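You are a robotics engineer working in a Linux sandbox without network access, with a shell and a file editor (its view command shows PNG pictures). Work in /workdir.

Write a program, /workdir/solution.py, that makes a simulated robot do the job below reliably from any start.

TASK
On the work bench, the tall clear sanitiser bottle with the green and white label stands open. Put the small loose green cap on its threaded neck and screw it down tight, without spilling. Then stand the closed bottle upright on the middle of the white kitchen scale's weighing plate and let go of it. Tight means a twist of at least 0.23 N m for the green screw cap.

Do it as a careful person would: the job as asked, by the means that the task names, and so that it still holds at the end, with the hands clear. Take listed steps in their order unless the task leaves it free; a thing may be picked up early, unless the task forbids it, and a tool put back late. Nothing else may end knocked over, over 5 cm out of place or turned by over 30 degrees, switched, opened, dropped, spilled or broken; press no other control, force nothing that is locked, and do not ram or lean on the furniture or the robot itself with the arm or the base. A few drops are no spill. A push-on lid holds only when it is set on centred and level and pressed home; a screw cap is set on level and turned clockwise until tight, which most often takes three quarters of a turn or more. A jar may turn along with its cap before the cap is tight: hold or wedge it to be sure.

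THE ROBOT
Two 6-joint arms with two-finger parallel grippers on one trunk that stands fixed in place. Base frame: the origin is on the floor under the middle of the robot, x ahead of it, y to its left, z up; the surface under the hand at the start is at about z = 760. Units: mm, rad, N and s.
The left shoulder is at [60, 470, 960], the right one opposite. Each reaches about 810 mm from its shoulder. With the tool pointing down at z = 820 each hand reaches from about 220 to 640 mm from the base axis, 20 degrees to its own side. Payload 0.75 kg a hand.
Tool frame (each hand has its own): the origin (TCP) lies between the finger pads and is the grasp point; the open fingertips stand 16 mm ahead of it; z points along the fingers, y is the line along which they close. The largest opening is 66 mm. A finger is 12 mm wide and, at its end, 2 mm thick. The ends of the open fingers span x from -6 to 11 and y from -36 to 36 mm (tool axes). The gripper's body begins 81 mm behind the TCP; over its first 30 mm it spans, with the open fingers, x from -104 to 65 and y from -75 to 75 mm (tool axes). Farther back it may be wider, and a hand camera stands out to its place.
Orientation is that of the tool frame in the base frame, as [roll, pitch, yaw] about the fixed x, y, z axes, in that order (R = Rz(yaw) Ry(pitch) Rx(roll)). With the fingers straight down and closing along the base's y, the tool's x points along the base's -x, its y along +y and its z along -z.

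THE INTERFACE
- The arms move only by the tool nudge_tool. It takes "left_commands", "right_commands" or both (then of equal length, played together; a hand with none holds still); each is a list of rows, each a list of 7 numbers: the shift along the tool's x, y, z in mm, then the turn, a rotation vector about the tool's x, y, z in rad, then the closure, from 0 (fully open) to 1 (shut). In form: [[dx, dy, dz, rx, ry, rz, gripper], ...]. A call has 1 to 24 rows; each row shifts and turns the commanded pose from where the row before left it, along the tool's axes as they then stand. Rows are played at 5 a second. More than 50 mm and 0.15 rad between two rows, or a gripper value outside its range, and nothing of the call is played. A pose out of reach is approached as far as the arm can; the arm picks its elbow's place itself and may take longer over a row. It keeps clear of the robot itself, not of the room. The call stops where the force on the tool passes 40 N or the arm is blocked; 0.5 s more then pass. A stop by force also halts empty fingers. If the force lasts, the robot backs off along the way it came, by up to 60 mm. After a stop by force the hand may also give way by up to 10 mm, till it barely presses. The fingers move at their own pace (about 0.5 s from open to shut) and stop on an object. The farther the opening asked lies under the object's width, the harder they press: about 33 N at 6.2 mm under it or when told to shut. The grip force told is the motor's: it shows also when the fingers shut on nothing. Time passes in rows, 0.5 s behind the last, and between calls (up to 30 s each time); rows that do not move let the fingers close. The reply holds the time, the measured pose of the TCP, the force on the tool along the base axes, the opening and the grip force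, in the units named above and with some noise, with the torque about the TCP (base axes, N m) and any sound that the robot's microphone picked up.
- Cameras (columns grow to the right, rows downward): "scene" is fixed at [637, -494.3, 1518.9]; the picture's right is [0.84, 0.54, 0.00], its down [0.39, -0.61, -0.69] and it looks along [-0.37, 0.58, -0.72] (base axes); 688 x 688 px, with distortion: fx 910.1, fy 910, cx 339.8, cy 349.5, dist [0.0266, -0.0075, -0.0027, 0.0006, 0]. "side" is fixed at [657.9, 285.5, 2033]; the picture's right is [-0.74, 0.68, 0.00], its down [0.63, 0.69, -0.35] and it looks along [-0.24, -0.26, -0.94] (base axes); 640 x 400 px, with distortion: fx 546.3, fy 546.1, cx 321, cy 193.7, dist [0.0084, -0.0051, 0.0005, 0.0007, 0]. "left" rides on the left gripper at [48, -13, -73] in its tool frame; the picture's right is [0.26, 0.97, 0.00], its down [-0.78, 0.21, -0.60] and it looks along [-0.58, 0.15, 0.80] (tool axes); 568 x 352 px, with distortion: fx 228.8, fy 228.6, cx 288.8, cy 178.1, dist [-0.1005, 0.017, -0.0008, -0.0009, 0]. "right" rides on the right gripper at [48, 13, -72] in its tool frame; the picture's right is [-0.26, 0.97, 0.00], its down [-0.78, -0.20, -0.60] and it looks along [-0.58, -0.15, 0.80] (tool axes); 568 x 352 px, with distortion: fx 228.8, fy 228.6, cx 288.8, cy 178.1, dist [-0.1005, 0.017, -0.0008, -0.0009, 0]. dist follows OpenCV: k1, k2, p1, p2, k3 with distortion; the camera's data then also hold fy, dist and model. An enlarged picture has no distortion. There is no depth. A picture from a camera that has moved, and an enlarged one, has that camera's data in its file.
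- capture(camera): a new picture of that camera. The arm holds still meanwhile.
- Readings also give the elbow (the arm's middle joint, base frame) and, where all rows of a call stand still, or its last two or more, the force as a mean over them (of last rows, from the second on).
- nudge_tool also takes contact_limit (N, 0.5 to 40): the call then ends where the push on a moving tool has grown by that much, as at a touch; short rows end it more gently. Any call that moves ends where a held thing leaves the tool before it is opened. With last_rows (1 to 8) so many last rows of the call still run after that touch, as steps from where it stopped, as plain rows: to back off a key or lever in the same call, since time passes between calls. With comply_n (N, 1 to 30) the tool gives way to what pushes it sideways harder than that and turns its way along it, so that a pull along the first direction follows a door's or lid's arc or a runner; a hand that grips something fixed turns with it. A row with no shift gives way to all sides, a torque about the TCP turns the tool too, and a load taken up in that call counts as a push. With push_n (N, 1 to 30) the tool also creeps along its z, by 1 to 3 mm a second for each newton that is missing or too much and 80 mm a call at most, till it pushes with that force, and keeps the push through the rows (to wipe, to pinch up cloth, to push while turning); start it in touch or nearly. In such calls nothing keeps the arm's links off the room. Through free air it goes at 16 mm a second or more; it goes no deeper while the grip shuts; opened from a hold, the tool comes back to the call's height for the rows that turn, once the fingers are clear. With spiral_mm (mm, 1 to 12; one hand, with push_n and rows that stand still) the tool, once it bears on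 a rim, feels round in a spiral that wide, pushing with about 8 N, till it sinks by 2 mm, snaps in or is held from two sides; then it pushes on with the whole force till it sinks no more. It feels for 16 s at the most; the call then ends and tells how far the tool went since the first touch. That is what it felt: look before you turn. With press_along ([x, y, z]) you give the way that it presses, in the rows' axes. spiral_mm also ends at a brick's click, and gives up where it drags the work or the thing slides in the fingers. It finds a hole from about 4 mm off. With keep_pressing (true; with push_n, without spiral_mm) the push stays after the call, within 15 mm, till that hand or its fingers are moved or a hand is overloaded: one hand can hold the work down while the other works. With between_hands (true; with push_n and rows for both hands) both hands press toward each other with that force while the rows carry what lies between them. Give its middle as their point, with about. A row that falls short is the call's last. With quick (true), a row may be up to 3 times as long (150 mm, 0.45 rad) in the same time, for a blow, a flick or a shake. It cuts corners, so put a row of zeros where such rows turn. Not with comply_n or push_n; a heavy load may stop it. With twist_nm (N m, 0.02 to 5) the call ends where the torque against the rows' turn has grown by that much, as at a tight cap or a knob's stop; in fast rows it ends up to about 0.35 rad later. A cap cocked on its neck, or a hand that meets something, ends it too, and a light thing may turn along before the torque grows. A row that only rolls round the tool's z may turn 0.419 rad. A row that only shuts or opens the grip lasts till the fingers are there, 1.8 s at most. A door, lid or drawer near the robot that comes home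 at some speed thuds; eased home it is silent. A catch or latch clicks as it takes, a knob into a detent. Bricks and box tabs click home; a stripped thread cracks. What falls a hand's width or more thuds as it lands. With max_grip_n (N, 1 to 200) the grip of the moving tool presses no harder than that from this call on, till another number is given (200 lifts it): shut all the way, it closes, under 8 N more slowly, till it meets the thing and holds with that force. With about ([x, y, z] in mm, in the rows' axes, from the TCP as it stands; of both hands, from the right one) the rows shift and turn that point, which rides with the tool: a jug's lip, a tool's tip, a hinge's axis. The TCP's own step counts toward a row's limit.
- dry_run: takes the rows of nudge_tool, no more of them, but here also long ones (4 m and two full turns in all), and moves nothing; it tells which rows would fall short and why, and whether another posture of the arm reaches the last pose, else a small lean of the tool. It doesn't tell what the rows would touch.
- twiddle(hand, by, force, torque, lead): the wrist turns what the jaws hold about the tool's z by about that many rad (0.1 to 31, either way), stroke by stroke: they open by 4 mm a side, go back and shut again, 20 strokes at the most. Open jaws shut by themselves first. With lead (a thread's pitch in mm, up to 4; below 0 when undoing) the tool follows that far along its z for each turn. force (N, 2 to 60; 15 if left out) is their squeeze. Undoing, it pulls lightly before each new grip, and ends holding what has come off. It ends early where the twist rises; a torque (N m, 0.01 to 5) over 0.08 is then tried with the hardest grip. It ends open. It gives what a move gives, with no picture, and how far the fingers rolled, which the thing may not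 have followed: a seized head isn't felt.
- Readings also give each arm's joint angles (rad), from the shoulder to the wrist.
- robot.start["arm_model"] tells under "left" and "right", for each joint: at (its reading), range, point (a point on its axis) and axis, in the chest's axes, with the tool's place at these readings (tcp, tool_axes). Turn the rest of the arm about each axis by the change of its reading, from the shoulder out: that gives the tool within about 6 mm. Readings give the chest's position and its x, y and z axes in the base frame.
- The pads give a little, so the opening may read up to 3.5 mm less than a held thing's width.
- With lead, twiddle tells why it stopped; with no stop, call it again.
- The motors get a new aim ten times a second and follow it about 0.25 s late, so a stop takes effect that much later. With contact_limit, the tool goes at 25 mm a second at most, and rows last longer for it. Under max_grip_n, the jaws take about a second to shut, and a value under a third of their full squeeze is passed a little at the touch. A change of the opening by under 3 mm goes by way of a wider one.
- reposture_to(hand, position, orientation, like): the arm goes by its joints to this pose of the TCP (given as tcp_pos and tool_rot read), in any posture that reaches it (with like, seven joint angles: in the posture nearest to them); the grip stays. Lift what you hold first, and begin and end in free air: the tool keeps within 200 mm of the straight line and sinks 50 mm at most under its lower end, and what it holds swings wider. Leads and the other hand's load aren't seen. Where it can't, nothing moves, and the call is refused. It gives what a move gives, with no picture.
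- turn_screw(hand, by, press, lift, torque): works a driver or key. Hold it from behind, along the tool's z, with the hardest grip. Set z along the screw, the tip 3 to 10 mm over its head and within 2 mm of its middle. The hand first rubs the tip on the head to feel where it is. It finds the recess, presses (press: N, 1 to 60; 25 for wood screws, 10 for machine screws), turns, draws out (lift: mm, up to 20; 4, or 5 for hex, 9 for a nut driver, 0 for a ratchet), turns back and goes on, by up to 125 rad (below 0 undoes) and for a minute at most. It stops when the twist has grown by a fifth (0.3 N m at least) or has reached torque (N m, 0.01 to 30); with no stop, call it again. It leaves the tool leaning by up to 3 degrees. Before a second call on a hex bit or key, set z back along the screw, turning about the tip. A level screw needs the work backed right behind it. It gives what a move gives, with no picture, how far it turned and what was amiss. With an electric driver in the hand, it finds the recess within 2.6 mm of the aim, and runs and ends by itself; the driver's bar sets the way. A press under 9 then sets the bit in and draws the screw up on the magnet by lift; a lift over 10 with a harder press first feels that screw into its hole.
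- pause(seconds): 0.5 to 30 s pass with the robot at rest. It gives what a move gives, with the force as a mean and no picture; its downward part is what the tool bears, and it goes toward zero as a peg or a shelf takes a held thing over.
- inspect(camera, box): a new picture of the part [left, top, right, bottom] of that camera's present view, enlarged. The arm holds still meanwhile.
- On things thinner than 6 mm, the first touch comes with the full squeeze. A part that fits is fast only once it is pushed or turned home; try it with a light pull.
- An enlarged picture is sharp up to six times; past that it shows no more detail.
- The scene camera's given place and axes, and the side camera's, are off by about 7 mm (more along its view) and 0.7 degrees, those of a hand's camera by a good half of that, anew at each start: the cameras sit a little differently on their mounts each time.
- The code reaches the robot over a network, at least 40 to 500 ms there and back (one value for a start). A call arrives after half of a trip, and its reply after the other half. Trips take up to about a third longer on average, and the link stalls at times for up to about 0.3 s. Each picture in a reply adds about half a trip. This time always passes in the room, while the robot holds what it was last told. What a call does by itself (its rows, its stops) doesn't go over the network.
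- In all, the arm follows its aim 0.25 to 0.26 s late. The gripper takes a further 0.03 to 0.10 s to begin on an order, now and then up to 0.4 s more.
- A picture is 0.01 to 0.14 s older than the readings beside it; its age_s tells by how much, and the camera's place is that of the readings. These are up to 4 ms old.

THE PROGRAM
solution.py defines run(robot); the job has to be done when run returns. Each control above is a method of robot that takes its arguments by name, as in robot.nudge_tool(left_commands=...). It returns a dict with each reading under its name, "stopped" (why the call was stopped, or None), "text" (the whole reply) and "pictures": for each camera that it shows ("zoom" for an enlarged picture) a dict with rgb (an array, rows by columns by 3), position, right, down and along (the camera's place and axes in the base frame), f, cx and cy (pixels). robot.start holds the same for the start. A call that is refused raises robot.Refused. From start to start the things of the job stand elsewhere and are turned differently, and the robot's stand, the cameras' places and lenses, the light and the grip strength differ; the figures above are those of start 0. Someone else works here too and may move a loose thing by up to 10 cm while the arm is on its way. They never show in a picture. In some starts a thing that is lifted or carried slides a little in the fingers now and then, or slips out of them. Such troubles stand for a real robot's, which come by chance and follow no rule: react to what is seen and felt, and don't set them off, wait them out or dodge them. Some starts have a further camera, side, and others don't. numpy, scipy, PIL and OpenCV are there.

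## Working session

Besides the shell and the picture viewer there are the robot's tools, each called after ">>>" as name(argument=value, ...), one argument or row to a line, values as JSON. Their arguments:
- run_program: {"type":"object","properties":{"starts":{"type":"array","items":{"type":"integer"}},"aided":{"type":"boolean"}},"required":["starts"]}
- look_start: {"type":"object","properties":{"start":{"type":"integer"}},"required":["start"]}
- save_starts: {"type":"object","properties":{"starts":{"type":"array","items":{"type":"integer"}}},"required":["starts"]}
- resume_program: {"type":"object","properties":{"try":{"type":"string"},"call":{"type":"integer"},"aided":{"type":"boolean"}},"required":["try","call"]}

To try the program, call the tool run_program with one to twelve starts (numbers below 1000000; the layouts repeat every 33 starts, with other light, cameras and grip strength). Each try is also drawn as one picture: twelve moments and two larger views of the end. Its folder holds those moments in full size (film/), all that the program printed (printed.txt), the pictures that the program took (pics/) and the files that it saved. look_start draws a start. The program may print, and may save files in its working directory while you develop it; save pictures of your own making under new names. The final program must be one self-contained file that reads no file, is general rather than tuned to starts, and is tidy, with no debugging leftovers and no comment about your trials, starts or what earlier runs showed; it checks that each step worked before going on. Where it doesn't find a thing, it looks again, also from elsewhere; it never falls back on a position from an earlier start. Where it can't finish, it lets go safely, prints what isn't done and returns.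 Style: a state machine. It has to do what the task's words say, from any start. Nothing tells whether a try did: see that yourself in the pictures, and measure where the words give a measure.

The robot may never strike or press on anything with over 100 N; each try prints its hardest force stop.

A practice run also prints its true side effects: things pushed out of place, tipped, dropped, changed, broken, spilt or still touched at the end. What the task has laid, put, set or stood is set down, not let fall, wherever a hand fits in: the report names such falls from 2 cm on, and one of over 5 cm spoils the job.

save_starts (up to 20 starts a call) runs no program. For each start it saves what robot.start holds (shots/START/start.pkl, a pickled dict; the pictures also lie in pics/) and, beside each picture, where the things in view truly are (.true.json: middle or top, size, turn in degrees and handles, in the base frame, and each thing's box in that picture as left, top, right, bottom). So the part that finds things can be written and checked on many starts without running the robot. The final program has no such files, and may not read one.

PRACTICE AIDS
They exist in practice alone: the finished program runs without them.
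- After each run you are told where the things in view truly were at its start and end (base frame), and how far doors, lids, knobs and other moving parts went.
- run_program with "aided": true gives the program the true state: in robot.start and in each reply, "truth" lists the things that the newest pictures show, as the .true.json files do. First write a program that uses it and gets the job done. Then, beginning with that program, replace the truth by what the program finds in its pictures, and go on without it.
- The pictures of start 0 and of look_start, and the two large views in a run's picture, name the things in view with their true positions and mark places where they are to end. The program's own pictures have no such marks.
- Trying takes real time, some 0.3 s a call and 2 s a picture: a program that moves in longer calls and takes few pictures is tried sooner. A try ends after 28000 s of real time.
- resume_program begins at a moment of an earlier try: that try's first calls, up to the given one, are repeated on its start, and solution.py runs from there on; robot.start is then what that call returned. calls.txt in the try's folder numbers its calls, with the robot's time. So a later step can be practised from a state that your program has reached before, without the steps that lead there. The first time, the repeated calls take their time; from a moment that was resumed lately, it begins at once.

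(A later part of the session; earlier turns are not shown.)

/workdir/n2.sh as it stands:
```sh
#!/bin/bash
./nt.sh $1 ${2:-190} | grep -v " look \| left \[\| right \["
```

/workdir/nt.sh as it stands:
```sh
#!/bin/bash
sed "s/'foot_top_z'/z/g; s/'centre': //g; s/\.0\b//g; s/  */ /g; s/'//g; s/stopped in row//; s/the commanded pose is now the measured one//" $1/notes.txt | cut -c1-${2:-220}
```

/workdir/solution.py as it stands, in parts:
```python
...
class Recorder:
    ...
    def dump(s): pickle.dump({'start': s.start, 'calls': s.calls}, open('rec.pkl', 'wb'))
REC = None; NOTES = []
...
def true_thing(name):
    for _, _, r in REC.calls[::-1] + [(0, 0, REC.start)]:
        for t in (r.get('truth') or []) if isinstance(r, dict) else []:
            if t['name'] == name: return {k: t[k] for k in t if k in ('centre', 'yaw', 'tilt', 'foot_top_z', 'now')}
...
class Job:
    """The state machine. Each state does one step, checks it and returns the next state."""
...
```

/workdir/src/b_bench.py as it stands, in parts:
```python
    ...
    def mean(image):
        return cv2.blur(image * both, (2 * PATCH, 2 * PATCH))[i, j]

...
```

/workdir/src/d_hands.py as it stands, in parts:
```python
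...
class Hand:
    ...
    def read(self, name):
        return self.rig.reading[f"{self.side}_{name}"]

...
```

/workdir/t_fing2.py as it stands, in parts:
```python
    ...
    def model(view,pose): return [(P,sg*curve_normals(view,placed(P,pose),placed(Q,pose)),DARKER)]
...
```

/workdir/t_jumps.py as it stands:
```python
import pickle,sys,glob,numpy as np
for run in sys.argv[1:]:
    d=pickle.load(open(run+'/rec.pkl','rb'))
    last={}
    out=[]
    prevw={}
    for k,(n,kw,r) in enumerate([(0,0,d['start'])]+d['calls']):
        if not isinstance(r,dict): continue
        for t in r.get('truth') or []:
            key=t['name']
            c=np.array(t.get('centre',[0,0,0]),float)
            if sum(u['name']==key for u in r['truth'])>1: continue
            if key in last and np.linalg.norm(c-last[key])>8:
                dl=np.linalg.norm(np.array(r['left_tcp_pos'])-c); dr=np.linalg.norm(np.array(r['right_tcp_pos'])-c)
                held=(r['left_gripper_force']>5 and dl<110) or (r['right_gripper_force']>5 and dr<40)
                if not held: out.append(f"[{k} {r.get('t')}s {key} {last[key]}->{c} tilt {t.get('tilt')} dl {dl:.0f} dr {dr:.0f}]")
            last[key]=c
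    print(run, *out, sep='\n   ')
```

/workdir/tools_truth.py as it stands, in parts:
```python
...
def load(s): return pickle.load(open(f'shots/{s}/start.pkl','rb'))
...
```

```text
shift_bottle: stopped in row 1 (left hand): the held thing left the tool; the commanded pose is now the measured one
carry_bottle: stopped in row 11 (left hand): the held thing left the tool; the commanded pose is now the measured one
carry_bottle: stopped in row 8 (left hand): the held thing left the tool; the commanded pose is now the measured one
Not done: the bottle is not on the middle of the scale.

start 77: the program ran to its end; ended at 148 s after 155 calls; force stops 0; side effects: none; picture: runs/014_start77/film.png
truly, at the start (base frame, mm): sanitiser refill bottle middle [340.0, -77.0, 848.0], turned -150.0 degrees; kitchen scale pan top [470.0, 112.0, 778.0], turned -180.0 degrees; small orange pump middle [575.0, -215.0, 871.0], slid to -0.0 (shut 0.0, open 6.0); pink spray button middle [570.0, -130.0, 871.0], slid to -0.0 (shut 0.0, open 5.0); green screw cap middle [430.0, -190.0, 768.0], turned -180.0 degrees; clear spray cover middle [570.0, -130.0, 867.0], turned -170.0 degrees; white spray button middle [570.0, -300.0, 871.0], slid to -0.0 (shut 0.0, open 5.0); clear spray cover middle [570.0, -300.0, 867.0], turned 165.0 degrees; orange pump top middle [570.0, -215.0, 812.0], turned 4.0 degrees; pink spray top middle [570.0, -130.0, 813.0], turned -170.0 degrees; white spray top middle [570.0, -300.0, 813.0], turned 165.0 degrees; small orange-topped lotion bottle middle [570.0, -215.0, 805.0], turned 4.0 degrees; large white pump head middle [581.0, -440.0, 992.0], slid to -0.0 (shut 0.0, open 14.0); small pink-topped spray bottle middle [570.0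, -130.0, 805.0], turned -170.0 degrees; small white-topped spray bottle middle [570.0, -300.0, 805.0], turned 165.0 degrees; kitchen scale tare button middle [415.0, 216.0, 779.0], slid to -0.0 (shut 0.0, open 2.0)
truly, at the end (base frame, mm): sanitiser refill bottle middle [480.0, 113.0, 866.0], turned -154.0 degrees; kitchen scale pan top [470.0, 112.0, 778.0], turned -180.0 degrees; green screw cap middle [480.0, 113.0, 948.0], turned -107.0 degrees; kitchen scale tare button middle [415.0, 216.0, 779.0], slid to -0.0 (shut 0.0, open 2.0); kitchen scale middle [470.0, 130.0, 769.0], turned -180.0 degrees; large white pump head middle [581.0, -440.0, 992.0], slid to -0.0 (shut 0.0, open 14.0); white spray button middle [570.0, -300.0, 871.0], slid to -0.0 (shut 0.0, open 5.0); clear spray cover middle [570.0, -300.0, 867.0], turned 165.0 degrees; small orange pump middle [575.0, -215.0, 871.0], slid to -0.0 (shut 0.0, open 6.0); large white pump top middle [585.0, -445.0, 869.0], turned -146.0 degrees; white spray top middle [570.0, -300.0, 813.0], turned 165.0 degrees; orange pump top middle [570.0, -215.0, 812.0], turned 4.0 degrees; pink spray button middle [570.0, -130.0, 871.0], slid to -0.0 (shut 0.0, open 5.0); clear spray cover middle [570.0, -130.0, 867.0], turned -170.0 degrees; small white-topped spray bottle middle [570.0, -300.0, 805.0], turned 165.0 degrees; large white-topped pump bottle middle [585.0, -445.0, 858.0], turned -146.0 degrees
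truly, parts that move: small orange pump slides from 0 (shut) to 6 (open) mm: -0 at the start, -0 to -0 on the way, -0 at the end; pink spray button slides from 0 (shut) to 5 (open) mm: -0 at the start, -0 to -0 on the way, -0 at the end; white spray button slides from 0 (shut) to 5 (open) mm: -0 at the start, -0 to -0 on the way, -0 at the end; large white pump head slides from 0 (shut) to 14 (open) mm: -0 at the start, -0 to -0 on the way, -0 at the end; kitchen scale tare button slides from 0 (shut) to 2 (open) mm: -0 at the start, -0 to -0 on the way, -0 at the end; blue spray button slides from 0 (shut) to 5 (open) mm: -0 at the start, -0 to -0 on the way, -0 at the end
Done: the closed bottle stands 9 mm from the middle of the weighing plate.

start 79: the program ran to its end; ended at 235 s after 176 calls; force stops 0; side effects: none; picture: runs/014_start79/film.png
truly, at the start (base frame, mm): sanitiser refill bottle middle [438.0, -50.0, 848.0], turned 14.0 degrees; kitchen scale pan top [470.0, 112.0, 778.0], turned -180.0 degrees; green screw cap middle [430.0, -190.0, 768.0], turned -180.0 degrees; pink spray button middle [570.0, -130.0, 871.0], slid to -0.0 (shut 0.0, open 5.0); clear spray cover middle [570.0, -130.0, 867.0], turned -170.0 degrees; small orange pump middle [575.0, -215.0, 871.0], slid to -0.0 (shut 0.0, open 6.0); pink spray top middle [570.0, -130.0, 813.0], turned -170.0 degrees; orange pump top middle [570.0, -215.0, 812.0], turned 4.0 degrees; white spray button middle [570.0, -300.0, 871.0], slid to -0.0 (shut 0.0, open 5.0); clear spray cover middle [570.0, -300.0, 867.0], turned 165.0 degrees; white spray top middle [570.0, -300.0, 813.0], turned 165.0 degrees; kitchen scale tare button middle [415.0, 216.0,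 779.0], slid to -0.0 (shut 0.0, open 2.0); small orange-topped lotion bottle middle [570.0, -215.0, 805.0], turned 4.0 degrees; small pink-topped spray bottle middle [570.0, -130.0, 805.0], turned -170.0 degrees; kitchen scale middle [470.0, 130.0, 769.0], turned -180.0 degrees; large white pump head middle [581.0, -440.0, 992.0], slid to -0.0 (shut 0.0, open 14.0)
truly, at the end (base frame, mm): sanitiser refill bottle middle [479.0, 111.0, 866.0], turned 15.0 degrees; kitchen scale pan top [470.0, 112.0, 778.0], turned 180.0 degrees; green screw cap middle [479.0, 111.0, 948.0], turned -119.0 degrees; kitchen scale tare button middle [415.0, 216.0, 779.0], slid to -0.0 (shut 0.0, open 2.0); kitchen scale middle [470.0, 130.0, 769.0], turned 180.0 degrees; large white pump head middle [581.0, -440.0, 992.0], slid to -0.0 (shut 0.0, open 14.0); white spray button middle [570.0, -300.0, 871.0], slid to -0.0 (shut 0.0, open 5.0); clear spray cover middle [570.0, -300.0, 867.0], turned 165.0 degrees; small orange pump middle [575.0, -215.0, 871.0], slid to -0.0 (shut 0.0, open 6.0); large white pump top middle [585.0, -445.0, 869.0], turned -146.0 degrees; white spray top middle [570.0, -300.0, 813.0], turned 165.0 degrees; orange pump top middle [570.0, -215.0, 812.0], turned 4.0 degrees; pink spray button middle [570.0, -130.0, 871.0], slid to -0.0 (shut 0.0, open 5.0); clear spray cover middle [570.0, -130.0, 867.0], turned -170.0 degrees; small white-topped spray bottle middle [570.0, -300.0, 805.0], turned 165.0 degrees; large white-topped pump bottle middle [585.0, -445.0, 858.0], turned -146.0 degrees
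truly, parts that move: pink spray button slides from 0 (shut) to 5 (open) mm: -0 at the start, -0 to -0 on the way, -0 at the end; small orange pump slides from 0 (shut) to 6 (open) mm: -0 at the start, -0 to -0 on the way, -0 at the end; white spray button slides from 0 (shut) to 5 (open) mm: -0 at the start, -0 to -0 on the way, -0 at the end; kitchen scale tare button slides from 0 (shut) to 2 (open) mm: -0 at the start, -0 to -0 on the way, -0 at the end; large white pump head slides from 0 (shut) to 14 (open) mm: -0 at the start, -0 to -0 on the way, -0 at the end; blue spray button slides from 0 (shut) to 5 (open) mm: -0 at the start, -0 to -0 on the way, -0 at the end
Done: the closed bottle stands 9 mm from the middle of the weighing plate.

start 80: the program ran to its end; ended at 154 s after 167 calls; force stops 0; side effects: none; picture: runs/014_start80/film.png
truly, at the start (base frame, mm): sanitiser refill bottle middle [345.0, -16.0, 848.0], turned 7.0 degrees; kitchen scale pan top [470.0, 162.0, 778.0], turned -180.0 degrees; green screw cap middle [430.0, -140.0, 768.0], turned -180.0 degrees; kitchen scale tare button middle [415.0, 266.0, 779.0], slid to -0.0 (shut 0.0, open 2.0); kitchen scale middle [470.0, 180.0, 769.0], turned -180.0 degrees; small orange pump middle [575.0, -165.0, 871.0], slid to -0.0 (shut 0.0, open 6.0); white spray button middle [570.0, -250.0, 871.0], slid to -0.0 (shut 0.0, open 5.0); clear spray cover middle [570.0, -250.0, 867.0], turned 165.0 degrees; pink spray button middle [570.0, -80.0, 871.0], slid to -0.0 (shut 0.0, open 5.0); clear spray cover middle [570.0, -80.0, 867.0], turned -170.0 degrees; orange pump top middle [570.0, -165.0, 812.0], turned 4.0 degrees; white spray top middle [570.0,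 -250.0, 813.0], turned 165.0 degrees; pink spray top middle [570.0, -80.0, 813.0], turned -170.0 degrees; large white pump head middle [581.0, -390.0, 992.0], slid to -0.0 (shut 0.0, open 14.0); small orange-topped lotion bottle middle [570.0, -165.0, 805.0], turned 4.0 degrees; small white-topped spray bottle middle [570.0, -250.0, 805.0], turned 165.0 degrees
truly, at the end (base frame, mm): sanitiser refill bottle middle [475.0, 163.0, 866.0], turned 8.0 degrees; kitchen scale pan top [470.0, 162.0, 778.0], turned -180.0 degrees; green screw cap middle [475.0, 163.0, 948.0], turned -99.0 degrees; kitchen scale tare button middle [415.0, 266.0, 779.0], slid to -0.0 (shut 0.0, open 2.0); kitchen scale middle [470.0, 180.0, 769.0], turned -180.0 degrees; large white pump head middle [581.0, -390.0, 992.0], slid to -0.0 (shut 0.0, open 14.0); large white pump top middle [585.0, -395.0, 869.0], turned -146.0 degrees; white spray button middle [570.0, -250.0, 871.0], slid to -0.0 (shut 0.0, open 5.0); clear spray cover middle [570.0, -250.0, 867.0], turned 165.0 degrees; white spray top middle [570.0, -250.0, 813.0], turned 165.0 degrees; small orange pump middle [575.0, -165.0, 871.0], slid to -0.0 (shut 0.0, open 6.0); orange pump top middle [570.0, -165.0, 812.0], turned 4.0 degrees; large white-topped pump bottle middle [585.0, -395.0, 858.0], turned -146.0 degrees; small white-topped spray bottle middle [570.0, -250.0, 805.0], turned 165.0 degrees; blue spray button middle [720.0, 40.0, 871.0], slid to -0.0 (shut 0.0, open 5.0); clear spray cover middle [720.0, 40.0, 867.0], turned 180.0 degrees
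truly, parts that move: kitchen scale tare button slides from 0 (shut) to 2 (open) mm: -0 at the start, -0 to -0 on the way, -0 at the end; small orange pump slides from 0 (shut) to 6 (open) mm: -0 at the start, -0 to -0 on the way, -0 at the end; white spray button slides from 0 (shut) to 5 (open) mm: -0 at the start, -0 to -0 on the way, -0 at the end; pink spray button slides from 0 (shut) to 5 (open) mm: -0 at the start, -0 to -0 on the way, -0 at the end; large white pump head slides from 0 (shut) to 14 (open) mm: -0 at the start, -0 to -0 on the way, -0 at the end; blue spray button slides from 0 (shut) to 5 (open) mm: -0 at the start, -0 to -0 on the way, -0 at the end
Done: the closed bottle stands 5 mm from the middle of the weighing plate.

start 81: the program ran to its end; ended at 171 s after 177 calls; force stops 0; side effects: none; picture: runs/014_start81/film.png
truly, at the start (base frame, mm): sanitiser refill bottle middle [368.0, -2.0, 848.0], turned 135.0 degrees; kitchen scale pan top [520.0, 162.0, 778.0], turned 180.0 degrees; green screw cap middle [480.0, -140.0, 768.0], turned 180.0 degrees; kitchen scale tare button middle [465.0, 266.0, 779.0], slid to -0.0 (shut 0.0, open 2.0); kitchen scale middle [520.0, 180.0, 769.0], turned 180.0 degrees; small orange pump middle [625.0, -165.0, 871.0], slid to -0.0 (shut 0.0, open 6.0); pink spray button middle [620.0, -80.0, 871.0], slid to -0.0 (shut 0.0, open 5.0); clear spray cover middle [620.0, -80.0, 867.0], turned -170.0 degrees; white spray button middle [620.0, -250.0, 871.0], slid to -0.0 (shut 0.0, open 5.0); clear spray cover middle [620.0, -250.0, 867.0], turned 165.0 degrees; orange pump top middle [620.0, -165.0, 812.0], turned 4.0 degrees; pink spray top middle [620.0, -80.0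, 813.0], turned -170.0 degrees; white spray top middle [620.0, -250.0, 813.0], turned 165.0 degrees; small orange-topped lotion bottle middle [620.0, -165.0, 805.0], turned 4.0 degrees; small pink-topped spray bottle middle [620.0, -80.0, 805.0], turned -170.0 degrees; large white pump head middle [631.0, -390.0, 992.0], slid to -0.0 (shut 0.0, open 14.0)
truly, at the end (base frame, mm): sanitiser refill bottle middle [521.0, 167.0, 866.0], turned 133.0 degrees; kitchen scale pan top [520.0, 162.0, 778.0], turned 180.0 degrees; green screw cap middle [521.0, 167.0, 948.0], turned 167.0 degrees; kitchen scale tare button middle [465.0, 266.0, 779.0], slid to -0.0 (shut 0.0, open 2.0); kitchen scale middle [520.0, 180.0, 769.0], turned 180.0 degrees; large white pump head middle [631.0, -390.0, 992.0], slid to -0.0 (shut 0.0, open 14.0); large white pump top middle [635.0, -395.0, 869.0], turned -146.0 degrees; white spray button middle [620.0, -250.0, 871.0], slid to -0.0 (shut 0.0, open 5.0); clear spray cover middle [620.0, -250.0, 867.0], turned 165.0 degrees; white spray top middle [620.0, -250.0, 813.0], turned 165.0 degrees; blue spray button middle [770.0, 40.0, 871.0], slid to -0.0 (shut 0.0, open 5.0); clear spray cover middle [770.0, 40.0, 867.0], turned 180.0 degrees; small orange pump middle [625.0, -165.0, 871.0], slid to -0.0 (shut 0.0, open 6.0); blue spray top middle [770.0, 40.0, 813.0], turned 180.0 degrees; large white-topped pump bottle middle [635.0, -395.0, 858.0], turned -146.0 degrees; orange pump top middle [620.0, -165.0, 812.0], turned 4.0 degrees
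truly, parts that move: kitchen scale tare button slides from 0 (shut) to 2 (open) mm: -0 at the start, -0 to -0 on the way, -0 at the end; small orange pump slides from 0 (shut) to 6 (open) mm: -0 at the start, -0 to -0 on the way, -0 at the end; pink spray button slides from 0 (shut) to 5 (open) mm: -0 at the start, -0 to -0 on the way, -0 at the end; white spray button slides from 0 (shut) to 5 (open) mm: -0 at the start, -0 to -0 on the way, -0 at the end; large white pump head slides from 0 (shut) to 14 (open) mm: -0 at the start, -0 to -0 on the way, -0 at the end; blue spray button slides from 0 (shut) to 5 (open) mm: -0 at the start, -0 to -0 on the way, -0 at the end
Done: the closed bottle stands 6 mm from the middle of the weighing plate.

start 83: the program ran to its end; ended at 162 s after 172 calls; force stops 0; side effects: none; picture: runs/014_start83/film.png
truly, at the start (base frame, mm): sanitiser refill bottle middle [384.0, -84.0, 848.0], turned -130.0 degrees; kitchen scale pan top [470.0, 112.0, 778.0], turned 180.0 degrees; kitchen scale middle [470.0, 130.0, 769.0], turned 180.0 degrees; kitchen scale tare button middle [415.0, 216.0, 779.0], slid to -0.0 (shut 0.0, open 2.0); pink spray button middle [570.0, -130.0, 871.0], slid to -0.0 (shut 0.0, open 5.0); clear spray cover middle [570.0, -130.0, 867.0], turned -170.0 degrees; green screw cap middle [430.0, -190.0, 768.0], turned 180.0 degrees; small orange pump middle [575.0, -215.0, 871.0], slid to -0.0 (shut 0.0, open 6.0); pink spray top middle [570.0, -130.0, 813.0], turned -170.0 degrees; white spray button middle [570.0, -300.0, 871.0], slid to -0.0 (shut 0.0, open 5.0); clear spray cover middle [570.0, -300.0, 867.0], turned 165.0 degrees; orange pump top middle [570.0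, -215.0, 812.0], turned 4.0 degrees; white spray top middle [570.0, -300.0, 813.0], turned 165.0 degrees; large white pump head middle [581.0, -440.0, 992.0], slid to -0.0 (shut 0.0, open 14.0); small pink-topped spray bottle middle [570.0, -130.0, 805.0], turned -170.0 degrees; small orange-topped lotion bottle middle [570.0, -215.0, 805.0], turned 4.0 degrees
truly, at the end (base frame, mm): sanitiser refill bottle middle [468.0, 114.0, 866.0], turned -130.0 degrees; kitchen scale pan top [470.0, 112.0, 778.0], turned 180.0 degrees; green screw cap middle [468.0, 114.0, 948.0], turned -104.0 degrees; kitchen scale tare button middle [415.0, 216.0, 779.0], slid to -0.0 (shut 0.0, open 2.0); kitchen scale middle [470.0, 130.0, 769.0], turned 180.0 degrees; large white pump head middle [581.0, -440.0, 992.0], slid to -0.0 (shut 0.0, open 14.0); white spray button middle [570.0, -300.0, 871.0], slid to -0.0 (shut 0.0, open 5.0); clear spray cover middle [570.0, -300.0, 867.0], turned 165.0 degrees; small orange pump middle [575.0, -215.0, 871.0], slid to -0.0 (shut 0.0, open 6.0); large white pump top middle [585.0, -445.0, 869.0], turned -146.0 degrees; white spray top middle [570.0, -300.0, 813.0], turned 165.0 degrees; orange pump top middle [570.0, -215.0, 812.0], turned 4.0 degrees; pink spray button middle [570.0, -130.0, 871.0], slid to -0.0 (shut 0.0, open 5.0); clear spray cover middle [570.0, -130.0, 867.0], turned -170.0 degrees; small white-topped spray bottle middle [570.0, -300.0, 805.0], turned 165.0 degrees; large white-topped pump bottle middle [585.0, -445.0, 858.0], turned -146.0 degrees
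truly, parts that move: kitchen scale tare button slides from 0 (shut) to 2 (open) mm: -0 at the start, -0 to -0 on the way, -0 at the end; pink spray button slides from 0 (shut) to 5 (open) mm: -0 at the start, -0 to -0 on the way, -0 at the end; small orange pump slides from 0 (shut) to 6 (open) mm: -0 at the start, -0 to -0 on the way, -0 at the end; white spray button slides from 0 (shut) to 5 (open) mm: -0 at the start, -0 to -0 on the way, -0 at the end; large white pump head slides from 0 (shut) to 14 (open) mm: -0 at the start, -0 to -0 on the way, -0 at the end; blue spray button slides from 0 (shut) to 5 (open) mm: -0 at the start, -0 to -0 on the way, -0 at the end
Done: the closed bottle stands 6 mm from the middle of the weighing plate.
```

```bash
cd /workdir && cat > t_slips.py <<'E'
import pickle,sys,numpy as np
# list every lift of the bottle: grip force, time held, way, slip or not
for run in sys.argv[1:]:
    d=pickle.load(open(run+'/rec.pkl','rb'))
    out=[]
    for side in ('left','right'):
        cur=None
        for k,(n,kw,r) in enumerate(d['calls']):
            if not isinstance(r,dict) or n!='nudge_tool': continue
            rows=kw.get(side+'_commands')
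            w,f,p=r[side+'_gripper_width'],r[side+'_gripper_force'],np.array(r[side+'_tcp_pos'])
            if cur is None:
                if rows and rows[-1][6]==1 and 15<w<35 and f>5: cur=dict(k=k+1,t=r['t'],p=p,f=f,w=w,ws=[w],zmax=p[2])
            else:
                cur['ws'].append(w); cur['zmax']=max(cur['zmax'],p[2])
                slip=(w<15 or f<3) and not (rows and rows[-1][6]<1)
                if slip or (rows and rows[-1][6]<1):
                    if cur['zmax']-cur['p'][2]>8: out.append(f"{side[0]}[{cur['k']}-{k+1}] f{cur['f']:.0f} w{cur['w']:.1f} {r['t']-cur['t']:.1f}s {np.linalg.norm((p-cur['p'])[:2]):.0f}mm"+(" SLIP" if slip else ""))
                    cur=None
    print(run[5:], ' | '.join(out))
E
python3 t_slips.py runs/013_* runs/014_*; python3 t_jumps.py runs/014_*
```

```text
013_start40 l[17-23] f25 w23.8 6.8s 71mm SLIP | l[162-163] f25 w28.6 1.7s 3mm SLIP | l[190-204] f25 w28.6 17.7s 309mm | r[66-96] f25 w28.6 32.8s 138mm
013_start41 l[23-35] f33 w24.0 15.1s 81mm | l[156-171] f33 w28.1 21.1s 313mm | l[191-205] f33 w27.2 15.7s 7mm | r[59-86] f33 w28.7 30.8s 154mm
013_start43 l[19-31] f30 w24.2 13.0s 132mm | l[149-163] f30 w28.4 17.8s 292mm | r[58-85] f30 w28.6 25.8s 170mm
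013_start45 l[21-34] f26 w24.2 12.4s 129mm | l[156-169] f26 w28.3 14.0s 287mm | r[60-87] f26 w29.1 20.2s 159mm
013_start49 l[17-30] f34 w23.9 13.5s 175mm | l[158-170] f33 w28.1 13.6s 272mm | r[58-85] f33 w28.9 20.6s 157mm
013_start53 l[23-35] f32 w24.1 11.1s 64mm | l[160-174] f31 w28.4 15.2s 271mm | r[63-92] f31 w28.4 24.8s 157mm
013_start56 l[17-30] f34 w23.3 17.6s 111mm | l[150-163] f32 w27.7 19.1s 277mm | r[59-86] f33 w29.0 32.1s 159mm
013_start57 l[17-19] f29 w24.2 2.0s 0mm SLIP | l[145-146] f30 w27.3 1.6s 2mm SLIP | l[168-181] f30 w27.3 15.6s 306mm | r[51-77] f30 w29.0 21.1s 150mm
013_start60 l[19-31] f28 w24.1 14.5s 175mm | l[154-158] f28 w28.2 6.2s 109mm SLIP | l[181-194] f28 w28.2 15.6s 224mm | r[55-84] f28 w29.1 35.0s 160mm
013_start63 l[20-34] f22 w24.2 14.5s 181mm | l[158-171] f22 w28.1 14.7s 299mm | r[63-90] f22 w29.2 21.6s 157mm
014_start67 l[24-36] f33 w24.4 12.9s 91mm | l[176-180] f33 w28.8 6.0s 113mm SLIP | l[202-215] f33 w28.3 14.4s 167mm | r[57-88] f33 w28.8 40.3s 157mm
014_start68 l[22-34] f33 w24.1 10.8s 42mm | l[158-171] f32 w28.3 14.1s 221mm | r[59-86] f33 w28.6 24.1s 166mm
014_start69 l[21-33] f30 w24.3 10.6s 57mm | l[175-190] f30 w28.6 16.2s 296mm | r[55-83] f30 w29.1 20.8s 160mm
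014_start70 l[23-37] f33 w23.2 16.4s 50mm | l[167-180] f33 w28.1 17.7s 313mm | r[64-95] f33 w28.3 35.3s 148mm
014_start71 l[18-31] f33 w23.7 12.7s 140mm | l[157-170] f33 w28.2 13.2s 221mm | r[60-88] f33 w29.0 31.1s 159mm
014_start72 l[21-35] f33 w23.3 18.3s 76mm | l[155-167] f33 w28.2 17.6s 254mm | r[61-87] f33 w28.4 30.9s 157mm
014_start75 l[22-26] f33 w24.1 3.5s 53mm SLIP | l[47-52] f33 w22.8 4.5s 50mm SLIP | l[75-88] f34 w23.1 10.9s 36mm | l[212-216] f33 w28.3 5.6s 128mm SLIP | l[236-240] f34 w27.6 5.0s 86mm SLIP | r[112-140] f33 w29.0 21.2s 143mm
014_start77 l[137-149] f23 w28.0 12.8s 233mm | r[38-65] f22 w28.8 23.0s 146mm
014_start79 l[18-32] f28 w24.3 18.5s 102mm | l[157-170] f28 w28.6 19.6s 233mm | r[63-89] f28 w28.9 33.4s 145mm
014_start80 l[17-29] f28 w23.5 11.4s 52mm | l[147-161] f28 w28.3 15.2s 267mm | r[54-81] f28 w28.8 21.8s 158mm
014_start81 l[17-30] f34 w23.5 12.0s 71mm | l[158-171] f33 w28.1 14.2s 297mm | r[55-87] f33 w28.9 35.3s 166mm
014_start83 l[18-32] f33 w23.9 13.2s 44mm | l[152-166] f33 w28.5 15.9s 232mm | r[55-81] f33 w28.8 21.9s 148mm
runs/014_start67
   [180 201.7s sanitiser refill bottle [339. -61. 884.]->[368. -21. 848.] tilt 0 dl 136 dr 355]
runs/014_start68
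runs/014_start69
runs/014_start70
   [180 214.6s green screw cap [518. 166. 949.]->[526. 166. 948.] tilt 0 dl 10 dr 513]
runs/014_start71
runs/014_start72
runs/014_start75
   [216 197.5s sanitiser refill bottle [344. -73. 883.]->[378. -27. 848.] tilt 0 dl 140 dr 344]
   [240 219.1s sanitiser refill bottle [378. -26. 882.]->[388. -27. 848.] tilt 0 dl 140 dr 345]
runs/014_start77
runs/014_start79
runs/014_start80
runs/014_start81
runs/014_start83
```

```bash
cd /workdir && cat > t_twist.py <<'E'
import sys,re,ast
for run in sys.argv[1:]:
    L=open(run+'/notes.txt').read().split('\n')
    T=[l for l in L if '  turn ' in l]
    v=[[float(x) for x in l.split('turn ')[1].split()[:3]] for l in T]
    def tr(l):
        try: return ast.literal_eval('['+l.split('| T ')[1].replace('] [[','],[[')+']')
        except Exception as e: return None
    on=[l for l in L if 'cap on neck' in l]
    if not on: print(run,'none'); continue
    a,b=tr(on[0]),tr(on[-1])
    hs=[float(re.findall(r'\[([^\[\]]*)\] *(?:\||$)',l)[0].split()[-1]) for l in on]
    rel=None
    if a and b and a[1] and b[1]: rel=((a[1][1]-a[0][1])-(b[1][1]-b[0][1])-180)%360+180
    held=[tr(l) for l in L if 'held cap' in l]
    print(run[5:], 'turned',v[-1][0],'true',rel,'bottle turned',(b[0][1]-a[0][1]) if a and b else None,'last',[x[1] for x in v[-4:]],'fric',round(v[-1][1]-v[-1][2],2),'h',hs,'tilts',[h[1][2] for h in held if h and h[1]], 'spiral' if any('  spiral' in l for l in L) else '')
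E
python3 t_twist.py runs/013_* runs/014_*
```

```text
013_start40 turned 356.0 true 356.0 bottle turned 0.0 last [0.09, 0.35, 0.47, 0.45] fric 0.08 h [165.5, 163.9, 162.3, 161.5] tilts [1, 3, 2, 1] spiral
013_start41 turned 362.0 true 357.0 bottle turned -4.0 last [0.49, 0.36, 0.51, 0.49] fric 0.08 h [165.6, 164.7, 163.3, 161.8] tilts [1, 1, 1] 
013_start43 turned 353.0 true 353.0 bottle turned 0.0 last [0.08, 0.24, 0.42, 0.43] fric 0.07 h [165.3, 163.7, 161.7, 161.0] tilts [2, 1, 1] 
013_start45 turned 355.0 true 354.0 bottle turned 0.0 last [0.27, 0.38, 0.41, 0.44] fric 0.07 h [166.9, 165.5, 164.0, 164.5] tilts [1, 1, 1] 
013_start49 turned 367.0 true 355.0 bottle turned 0.0 last [0.39, 0.32, 0.42, 0.51] fric 0.06 h [166.3, 164.6, 162.8, 162.0] tilts [1, 1, 1] 
013_start53 turned 356.0 true 353.0 bottle turned 1.0 last [0.13, 0.39, 0.45, 0.46] fric 0.08 h [163.1, 161.5, 159.8, 159.5] tilts [0, 3, 0] 
013_start56 turned 352.0 true 354.0 bottle turned 0.0 last [0.13, 0.28, 0.44, 0.5] fric 0.04 h [167.1, 166.0, 165.0, 163.0] tilts [0, 2, 1] 
013_start57 turned 355.0 true 353.0 bottle turned 0.0 last [0.15, 0.35, 0.42, 0.45] fric 0.06 h [167.3, 165.4, 163.7, 163.2] tilts [0, 1, 1] 
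013_start60 turned 369.0 true 366.0 bottle turned 0.0 last [0.36, 0.35, 0.39, 0.42] fric 0.04 h [167.0, 166.3, 164.5, 163.3] tilts [1, 2, 1, 13] spiral
013_start63 turned 361.0 true 356.0 bottle turned 1.0 last [0.37, 0.37, 0.43, 0.44] fric 0.06 h [165.5, 163.7, 162.3, 161.5] tilts [0, 1, 0] 
014_start67 turned 505.0 true 501.0 bottle turned -1.0 last [0.2, 0.33, 0.39, 0.47] fric 0.06 h [165.7, 165.6, 164.2, 162.4, 161.2] tilts [0, 2, 1, 1] spiral
014_start68 turned 416.0 true 413.0 bottle turned 0.0 last [0.25, 0.36, 0.41, 0.45] fric 0.06 h [164.6, 163.5, 161.9, 160.4] tilts [0, 2, 1] 
014_start69 turned 502.0 true 494.0 bottle turned 0.0 last [0.31, 0.4, 0.39, 0.47] fric 0.04 h [168.5, 163.5, 162.0, 160.5, 159.7] tilts [1, 1, 1] 
014_start70 turned 381.0 true 382.0 bottle turned -1.0 last [0.16, 0.37, 0.41, 0.48] fric 0.07 h [166.1, 164.8, 163.2, 161.6] tilts [3, 3, 2, 1] spiral
014_start71 turned 370.0 true 366.0 bottle turned -1.0 last [0.16, 0.35, 0.41, 0.43] fric 0.05 h [167.4, 165.7, 163.7, 163.0] tilts [0, 1, 1, 1] spiral
014_start72 turned 355.0 true 352.0 bottle turned 0.0 last [0.27, 0.33, 0.39, 0.45] fric 0.04 h [167.3, 165.4, 163.6, 162.3] tilts [0, 1, 1] 
014_start75 turned 359.0 true 356.0 bottle turned -1.0 last [0.31, 0.4, 0.43, 0.49] fric 0.07 h [165.8, 164.1, 162.3, 161.2] tilts [0, 1, 1] 
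014_start77 turned 361.0 true 351.0 bottle turned -5.0 last [0.36, 0.42, 0.41, 0.43] fric 0.07 h [166.8, 165.4, 164.0, 162.6] tilts [1, 1, 1] 
014_start79 turned 385.0 true 370.0 bottle turned 0.0 last [0.34, 0.23, 0.43, 0.45] fric 0.05 h [164.9, 163.8, 161.9, 160.7] tilts [0, 3, 0] 
014_start80 turned 355.0 true 354.0 bottle turned 0.0 last [0.16, 0.36, 0.4, 0.45] fric 0.07 h [165.4, 164.0, 162.2, 160.9] tilts [1, 2, 1] 
014_start81 turned 362.0 true 355.0 bottle turned -4.0 last [0.39, 0.42, 0.42, 0.44] fric 0.07 h [166.4, 164.5, 162.9, 162.7] tilts [1, 2, 1, 9] spiral
014_start83 turned 356.0 true 355.0 bottle turned 0.0 last [0.1, 0.39, 0.4, 0.43] fric 0.07 h [165.9, 163.0, 161.4, 160.8] tilts [0, 3, 1] 
```

```bash
cd /workdir && for s in 013_start60 014_start81 014_start67 014_start69; do echo "### $s"; ./n2.sh runs/$s 210 | sed -n '/== set_cap_on/,/turn 6[0-9] /p' | grep -v "==" ; done
```

```text
### 013_start60
[64 74s] held cap [ 2.3 -0.1 20.2] [302.8 -42. 983.6] [0. 0. 0.] 0.84 29.1 | T [[303, -45, 848], -80, 1, [760, 937]] [[303, -42, 991], 178, 2, [983, 1000]]
[66 74s] neck [301. -46. 936.3] [ 0.7 -0.3 -0. ] 0.39 | T [[303, -45, 848], -80, 1, [760, 937]] [[303, -42, 992], 178, 2, [983, 1000]]
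[70 80s] down [ 0.3 -1.2 18.9]
[71 81s] down [ 1.1 -1.2 16.5]
[72 82s] down [-0. 0.5 12. ]
[73 83s] down [ 0.7 1.2 10.3]
[74 84s] down [ 0.6 1.2 10.3]
[75 85s] down [ 0.3 1.1 10.2]
[79 86s] held cap [ 3. -1.6 20. ] [299.2 -47.6 936.5] [0. 0. 0.] 0.71 29.1 | T [[303, -45, 848], -80, 1, [760, 937]] [[299, -48, 944], 180, 1, [936, 953]]
[79 86s] sunk to 176.48
[80 98s] STOP nudge_tool  10 (right hand): it sank and bears again, or is held from two sides; 
[80 98s] spiral [2.3, 2.6, -8.6]
[83 98s] held cap [-2.1 -0.8 24. ] [305.9 -46. 923.5] [0. 0. 0.] 0.75 29 | T [[303, -45, 848], -80, 0, [760, 936]] [[302, -45, 936], 177, 13, [925, 948]]
[83 98s] sunk to 163.54
[88 102s] cap on neck [302.2 -45.5 927. ] [-0.7 0.6 -0. ] 0.74 [ 1.1 0.4 167. ] | T [[303, -45, 848], -80, 0, [760, 936]] [[303, -45, 934], 176, 0, [926, 942]]
[91 108s] regrip 28.5 [ 0.6 1.2 19.8]
[92 109s] turn 16 0.11 0.01 [10.6, 20.7, 2.5] 28.5 61.7
[93 110s] turn 31 0.06 -0.04 [12, 19.1, -0.4] 28.6 61.7
[94 111s] turn 47 -0.04 -0.14 [5.4, 9.8, -0.8] 28.6 61.7
[95 112s] turn 63 0.01 -0.05 [8, 14, 0.1] 28.6 61.7
### 014_start81
[65 63s] held cap [ 3. -1. 20.7] [329.8 -62.6 979.2] [0. 0. 0.] 0.89 28.6 | T [[333, -67, 851], 135, 1, [762, 939]] [[329, -64, 989], 160, 2, [980, 998]]
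[67 63s] neck [329.4 -65.3 936.3] [-0.4 -0.6 0. ] 0.62 | T [[333, -67, 851], 135, 1, [762, 939]] [[329, -64, 989], 160, 2, [980, 998]]
[70 67s] down [ 0.5 -1. 27. ]
[71 68s] down [-0.2 1.7 26.6]
[72 69s] down [-1.9 1.7 24.7]
[73 70s] down [ 0.7 -0. 19.7]
[74 70s] down [ 0.9 -0.4 13.8]
[75 71s] down [ 1.6 -0. 13.2]
[76 72s] down [ 1.4 -0.2 10.3]
[77 73s] down [ 1.8 0.2 10.1]
[78 74s] down [ 1.6 0.2 10. ]
[82 75s] held cap [ 2.8 -0.5 21.6] [329.3 -65.3 935.1] [0. 0. 0.] 0.74 28.6 | T [[332, -65, 848], 135, 1, [760, 937]] [[328, -67, 944], 159, 1, [936, 953]]
[82 75s] sunk to 175.06
[83 88s] STOP nudge_tool  10 (right hand): it sank and bears again, or is held from two sides; 
[83 88s] spiral [1.2, -0.1, -9.3]
[86 88s] held cap [-0.3 -1.2 24.2] [333.2 -65.4 923.4] [0. 0. 0.] 0.75 28.4 | T [[332, -65, 848], 135, 1, [760, 937]] [[330, -66, 935], 161, 9, [924, 946]]
[86 88s] sunk to 163.44
[91 92s] cap on neck [330.3 -65.1 926.4] [-0.8 -1.5 -0. ] 0.72 [ 0.8 0.2 166.4] | T [[332, -65, 848], 135, 1, [760, 937]] [[330, -66, 934], 163, 1, [926, 942]]
[93 95s] regrip 28.9 [ 0.1 1.3 20.7]
[94 96s] turn 16 0.08 -0.02 [-3.9, -6.4, 0.9] 28.9 61.5
[95 97s] turn 32 0.07 -0.03 [-1.3, -1.9, 2.2] 28.9 61.5
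[96 98s] turn 48 0.06 -0.04 [-1.9, -1.7, 2.3] 28.9 61.5
[97 98s] turn 64 0.08 0.01 [2.8, 6.1, 6] 28.9 61.5
### 014_start67
[67 76s] held cap [ 0.4 -0.3 19.8] [336.3 -57.3 978.5] [0. 0. 0.] 0.83 28.8 | T [[336, -62, 848], -51, 0, [760, 937]] [[336, -57, 989], -94, 2, [981, 998]]
[69 76s] neck [335.9 -60.9 936.3] [-0.5 0.6 0. ] 0.43 | T [[336, -62, 848], -51, 0, [760, 937]] [[336, -57, 989], -94, 2, [981, 998]]
[72 81s] down [ 0.2 -0.2 19.2]
[73 82s] down [ 0.7 -0.1 14.5]
[74 83s] down [ 0.9 -0. 12.1]
[75 84s] down [ 0.8 -0.3 10.2]
[76 85s] down [0.6 0.5 8.7]
[77 86s] down [0.1 0.7 7.8]
[78 87s] down [0.1 0.9 7.6]
[79 88s] down [-0.2 0.6 7.6]
[83 89s] held cap [ 0.3 -0.8 20.3] [334.2 -62.6 933.4] [0. 0. 0.] 0.68 28.8 | T [[336, -62, 848], -51, 0, [760, 936]] [[334, -62, 944], -94, 1, [936, 952]]
[83 89s] sunk to 173.36
[84 102s] STOP nudge_tool  10 (right hand): it sank and bears again, or is held from two sides; 
[84 102s] spiral [3.6, 0.7, -10.7]
[87 102s] held cap [-0.1 -0.7 19.9] [338.6 -61.4 923.1] [0. 0. 0.] 0.68 28.7 | T [[337, -61, 848], -51, 1, [760, 937]] [[338, -61, 934], -97, 1, [926, 942]]
[87 102s] sunk to 163.07
[92 107s] cap on neck [337. -61. 925.7] [ 0.6 -0.2 0. ] 0.76 [ 1.2 -0.1 165.7] | T [[337, -61, 848], -51, 0, [760, 937]] [[338, -61, 934], -97, 0, [926, 942]]
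[95 112s] regrip 28.8 [ 0.9 1.9 20.3]
[96 113s] turn 16 -0.01 -0.11 [7.4, 9.3, -3.4] 28.8 62
[97 114s] turn 32 0.01 -0.09 [-1.8, -1.4, -8] 28.8 62
[98 114s] turn 48 0.01 -0.09 [8.8, 12.9, 0.4] 28.8 62
[99 115s] turn 64 0.07 0.06 [14.6, 20.5, 3.1] 28.8 62
### 014_start69
[65 61s] held cap [ 0.8 -0.3 21.6] [338.9 -71.4 979.4] [0. 0. 0.] 0.85 29.1 | T [[336, -71, 848], -169, 0, [760, 936]] [[333, -70, 993], -179, 1, [984, 1001]]
[67 61s] neck [340.5 -71.9 936.3] [-0. 0.4 0. ] 0.47 | T [[336, -71, 848], -169, 0, [760, 936]] [[333, -70, 993], -179, 1, [984, 1001]]
[70 65s] down [ 0.4 -0.4 23.4]
[71 66s] down [-0.4 0.4 21.4]
[72 67s] down [-0.6 0.5 20.9]
[73 67s] down [-0.3 0.5 17.1]
[74 68s] down [-0.5 -1. 11.6]
[75 69s] down [ 1. -1. 7.2]
[76 70s] down [0.6 0.2 5.3]
[77 70s] down [0.9 0.6 5. ]
[78 71s] down [0.9 0.7 5. ]
[82 72s] held cap [ 1. -0.7 21.3] [340.1 -71.7 931.4] [0. 0. 0.] 0.71 29.1 | T [[336, -71, 848], -169, 0, [760, 936]] [[334, -70, 944], -180, 1, [936, 952]]
[82 72s] sunk to 171.4
[87 76s] cap on neck [339.2 -71.7 928.5] [ -0.7 -17.3 -0. ] 0.71 [ -1.2 0.2 168.5] | T [[336, -71, 848], -169, 0, [760, 936]] [[332, -70, 939], -178, 26, [923, 954]]
[91 81s] regrip 31.6 [-0.1 1.7 20. ]
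[92 82s] turn 16 0 -0.1 [0, 0.6, 3.5] 31.6 61.5
[93 82s] turn 32 0.01 -0.09 [1, 0.6, 4.5] 31.6 61.5
[94 83s] turn 48 0.08 -0.02 [3.9, 6.1, 5] 31.6 61.5
[95 84s] turn 64 0 -0.01 [-0.6, 1.1, 1.7] 31.6 61.5
```

```bash
cd /workdir && cat > t_rel.py <<'E'
import sys,re,ast,pickle,numpy as np
np.set_printoptions(precision=1,suppress=True,linewidth=200)
def vec(s): return np.array([float(x) for x in s.split()])
def tr(l): return ast.literal_eval('['+l.split('| T ')[1].replace('] [[','],[[')+']')
R=[]
for run in sys.argv[1:]:
    L=open(run+'/notes.txt').read().split('\n')
    i=[k for k,l in enumerate(L) if '  neck ' in l][0]
    neck=vec(re.findall(r'\[([^\[\]]*)\]',L[i])[1])
    h=[l for l in L[:i] if 'held cap' in l][-1]
    cap=vec(re.findall(r'\[([^\[\]]*)\]',h)[2]); t=tr(h); capT=np.array(t[1][0],float); capT[2]=np.mean(t[1][3])-8.1
    h2=[l for l in L[i:] if 'held cap' in l][0]
    cap2=vec(re.findall(r'\[([^\[\]]*)\]',h2)[2]); t2=tr(h2); cap2T=np.array(t2[1][0],float); cap2T[2]=np.mean(t2[1][3])-8.1
    on=[l for l in L if 'cap on neck' in l]
    t3=tr(on[0]); neckT=np.r_[np.array(t3[1][0][:2])-np.array(t3[0][0][:2])+np.array(tr(L[i])[0][0][:2]),936.3]
    last=tr(on[-1]); hl=float(re.findall(r'\[([^\[\]]*)\] *(?:\||$)',on[-1])[0].split()[-1])-162.2
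    d=pickle.load(open(run+'/rec.pkl','rb'))
    sp=any('  spiral' in l for l in L)
    rel=(cap-capT)-(neck-neckT)
    R.append(np.r_[rel,hl,cap2[2]-cap2T[2]])
    print(run[5:],'cap err',cap-capT,'low',cap2-cap2T,'neck err',neck-neckT,'rel',rel,'left dz %.1f'%hl,'true off at touch',(cap2T-neckT),'scene',np.array(d['start']['pictures']['scene']['position']).round(-1),'SP' if sp else '')
R=np.array(R); print(R.mean(0),R.std(0)); print(np.corrcoef(R.T).round(2))
E
python3 t_rel.py runs/013_* runs/014_*
```

```text
013_start40 cap err [ 2.7 -4.  -1.9] low [ 3.2 -4.2 -1.8] neck err [-0.4 -3.1  0. ] rel [ 3.1 -0.9 -1.9] left dz -0.7 true off at touch [-3.   0.   0.1] scene [ 780.  460. 1530.] SP
013_start41 cap err [ 1.1  1.1 -2.5] low [ 1.2  1.  -2.4] neck err [-1.3  1.1  0. ] rel [ 2.4  0.  -2.5] left dz -0.4 true off at touch [  0.    1.  -10.4] scene [ 800. -420. 1910.] 
013_start43 cap err [-0.2 -0.2 -2.5] low [-0.3  0.5 -2. ] neck err [-1.4 -0.3  0. ] rel [ 1.2  0.1 -2.5] left dz -1.2 true off at touch [  0.   -1.  -10.9] scene [ 810. -360. 1540.] 
013_start45 cap err [ 5.2 -0.7 -2.5] low [ 6.1 -1.5 -2.4] neck err [ 4.6 -0.6  0. ] rel [ 0.6 -0.1 -2.5] left dz 2.3 true off at touch [ 0.   1.  -9.9] scene [ 620. -370. 1580.] 
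013_start49 cap err [ 7.1  4.8 -0.8] low [ 5.7  5.5 -0.8] neck err [4.1 4.8 0. ] rel [ 3.   0.  -0.8] left dz -0.2 true off at touch [  0.    0.  -10.4] scene [ 840. -370. 1450.] 
013_start53 cap err [ 4.  -0.8 -6.1] low [ 3.6 -0.3 -6.1] neck err [2.6 0.8 0. ] rel [ 1.4 -1.6 -6.1] left dz -2.7 true off at touch [  0.    0.  -10.4] scene [ 810.  200. 1570.] 
013_start56 cap err [-0.1  2.9  0.2] low [-0.3  3.   0.2] neck err [-1.8  2.8  0. ] rel [1.7 0.1 0.2] left dz 0.8 true off at touch [ -1.    0.  -10.9] scene [ 800. -370. 1460.] 
013_start57 cap err [-1.9  2.4  0.5] low [-1.3  2.8  0.2] neck err [-3.4  2.4  0. ] rel [1.5 0.  0.5] left dz 1.0 true off at touch [  0.    0.  -10.4] scene [ 810.  260. 1570.] 
013_start60 cap err [-0.2  0.   0.2] low [0.2 0.4 0.1] neck err [-2. -1.  0.] rel [1.8 1.  0.2] left dz 1.1 true off at touch [-4.  -3.   0.1] scene [ 700.  330. 1620.] SP
013_start63 cap err [ 2.1  3.4 -1.7] low [ 2.2  3.5 -2. ] neck err [1.1 2.7 0. ] rel [ 1.   0.7 -1.7] left dz -0.7 true off at touch [  0.    0.  -10.4] scene [ 340. -640. 1360.] 
014_start67 cap err [ 0.3 -0.3 -2.9] low [ 0.2 -0.6 -2.5] neck err [-1.1  1.1  0. ] rel [ 1.4 -1.4 -2.9] left dz -1.0 true off at touch [-3.   0.  -0.4] scene [ 740.  580. 1870.] SP
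014_start68 cap err [ 6.9  2.2 -4.5] low [ 6.8  2.9 -3.8] neck err [5.  2.5 0. ] rel [ 1.9 -0.3 -4.5] left dz -1.8 true off at touch [ -1.   -1.  -10.4] scene [-190. -470. 1360.] 
014_start69 cap err [ 5.9 -1.4 -5. ] low [ 6.1 -1.7 -4.5] neck err [ 8.5 -1.9  0. ] rel [-2.6  0.5 -5. ] left dz -2.5 true off at touch [ 2.   0.  -0.4] scene [ 770.  470. 1530.] 
014_start70 cap err [ 2.6 -5.9 -1.2] low [ 2.  -6.  -1.8] neck err [ 1.2 -3.4  0. ] rel [ 1.4 -2.5 -1.2] left dz -0.6 true off at touch [-1.   2.   0.1] scene [ 870.  220. 1590.] SP
014_start71 cap err [ 1.4 -0.2  0.4] low [ 1.8 -0.5  0. ] neck err [ 0.3 -0.8  0. ] rel [1.1 0.6 0.4] left dz 0.8 true off at touch [-2.   0.   2.1] scene [ 810.  530. 1860.] SP
014_start72 cap err [-2.4  4.7  0.3] low [-2.1  5.1  0.5] neck err [-3.5  4.5  0. ] rel [1.1 0.2 0.3] left dz 0.1 true off at touch [  0.    0.  -10.9] scene [ 650. -510. 1530.] 
014_start75 cap err [ 1.1 -4.4 -1.4] low [ 1.1 -3.6 -1. ] neck err [ 0.9 -4.1  0. ] rel [ 0.2 -0.3 -1.4] left dz -1.0 true off at touch [  1.    0.  -10.9] scene [ 810. -190. 1580.] 
014_start77 cap err [-1.  -0.8 -0.1] low [-0.3 -0.6 -1. ] neck err [-1.8  0.5  0. ] rel [ 0.8 -1.3 -0.1] left dz 0.4 true off at touch [  0.    1.  -10.4] scene [ 770.  120. 1630.] 
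014_start79 cap err [ 2.9  2.9 -2.9] low [ 2.6  2.8 -2.8] neck err [0.3 2.2 0. ] rel [ 2.6  0.7 -2.9] left dz -1.5 true off at touch [ -2.   -1.  -10.4] scene [ 800. -220. 1580.] 
014_start80 cap err [ 3.5  0.7 -2.6] low [ 3.4  1.2 -2.3] neck err [2.4 0.8 0. ] rel [ 1.1 -0.1 -2.6] left dz -1.3 true off at touch [ -1.    0.  -10.4] scene [ 830. -570. 1830.] 
014_start81 cap err [ 0.8  1.4 -1.7] low [ 1.3  1.7 -1.3] neck err [-1.6  2.7  0. ] rel [ 2.4 -1.3 -1.7] left dz 0.5 true off at touch [-3.   1.   0.1] scene [ 880.   10. 1600.] SP
014_start83 cap err [ 3.5  3.  -3.4] low [ 3.8  2.8 -3.5] neck err [2.7 2.8 0. ] rel [ 0.8  0.2 -3.4] left dz -1.4 true off at touch [  0.    0.  -10.4] scene [ 790.  260. 1570.] 
[ 1.4 -0.3 -1.9 -0.5 -1.9] [1.1 0.9 1.8 1.2 1.6]
[[ 1.  -0.1  0.3  0.2  0.3]
 [-0.1  1.   0.2  0.1  0.2]
 [ 0.3  0.2  1.   0.8  1. ]
 [ 0.2  0.1  0.8  1.   0.8]
 [ 0.3  0.2  1.   0.8  1. ]]
```

```bash
cd /workdir && cat lib.py && cat > t_replay.py <<'E'
# replay a run offline with its own solution.py and save the views of the neck measurement
import sys,pickle,copy,importlib.util,os,time
os.environ['OMP_NUM_THREADS']='1'
for run in sys.argv[1:]:
    spec=importlib.util.spec_from_file_location('sol',run+'/solution.py'); S=importlib.util.module_from_spec(spec); spec.loader.exec_module(S)
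    class R: 
        class Refused(Exception): pass
        start=None
    S.REC=S.Recorder(R(),run+'/rec.pkl',10000)
    got=[]
    m=S.measure
    def measure(views,model,pose,spread):
        r=m(views,model,pose,spread)
        vs=[copy.copy(v) for v in views]
        for v in vs: v.cache={}
        got.append((sys._getframe(1).f_code.co_name,sys._getframe(2).f_code.co_name,len(S.REC.calls),[v.__dict__ for v in vs],model.__name__,pose,r,S.true_thing('sanitiser refill bottle'),S.true_thing('green screw cap')))
        return r
    S.measure=measure
    t=time.time()
    job=S.Job(S.REC)
    class End(Exception): pass
    def stop(): raise End()
    job.screw_cap=stop
    try: job.run()
    except End: pass
    pickle.dump(got,open(run+'/measures.pkl','wb'))
    print(run,len(S.REC.calls),len(got),round(time.time()-t))
E
export OMP_NUM_THREADS=1; (python3 t_replay.py runs/013_* > o1.txt 2>&1 &) ; python3 t_replay.py runs/014_* > o2.txt 2>&1; cat o1.txt o2.txt
```

```text
exec(''.join(open(f'/workdir/src/{n}.py').read() for n in ('a_geom','b_bench','c_things','d_hands')))
import pickle,sys
np.set_printoptions(precision=2,suppress=True,linewidth=200)
def note(*a): pass
def kept(run,tag):
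    for t,k,vs,more,tb,tc in pickle.load(open(f'/workdir/runs/{run}/keep.pkl','rb')):
        if t==tag:
            views=[]
            for d in vs:
                v=View.__new__(View);v.__dict__=d;views.append(v)
            yield k,views,more,tb,tc
def draw(v,model,pose,size=568):
    im=v.rgb[:,:,::-1].copy();f=size/im.shape[1];im=cv2.resize(im,None,fx=f,fy=f,interpolation=cv2.INTER_AREA)
    for pts,_,_ in model(v,pose):
        for p in v.project(placed(pts,pose)):
            if np.isfinite(p).all() and abs(p).max()<5000: cv2.circle(im,tuple(int(x) for x in np.round((p+.5)*f-.5)),1,(255,0,255),-1)
    return im
def deg(R): return np.degrees(rotation_vector(R))
shift_bottle: stopped in row 1 (left hand): the held thing left the tool; the commanded pose is now the measured one
runs/013_start40 95 20 15
runs/013_start41 85 15 13
runs/013_start43 84 15 13
runs/013_start45 86 15 14
runs/013_start49 84 15 16
runs/013_start53 91 15 15
runs/013_start56 85 15 15
runs/013_start57 76 15 13
runs/013_start60 83 16 14
runs/013_start63 89 15 13
runs/014_start67 87 16 11
runs/014_start68 85 15 12
runs/014_start69 82 15 11
runs/014_start70 94 16 15
runs/014_start71 87 16 15
runs/014_start72 86 15 15
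shift_bottle: stopped in row 1 (left hand): the held thing left the tool; the commanded pose is now the measured one
shift_bottle: stopped in row 1 (left hand): the held thing left the tool; the commanded pose is now the measured one
runs/014_start75 139 25 26
runs/014_start77 64 14 12
runs/014_start79 88 15 13
runs/014_start80 80 15 13
runs/014_start81 86 16 12
runs/014_start83 80 15 11
```

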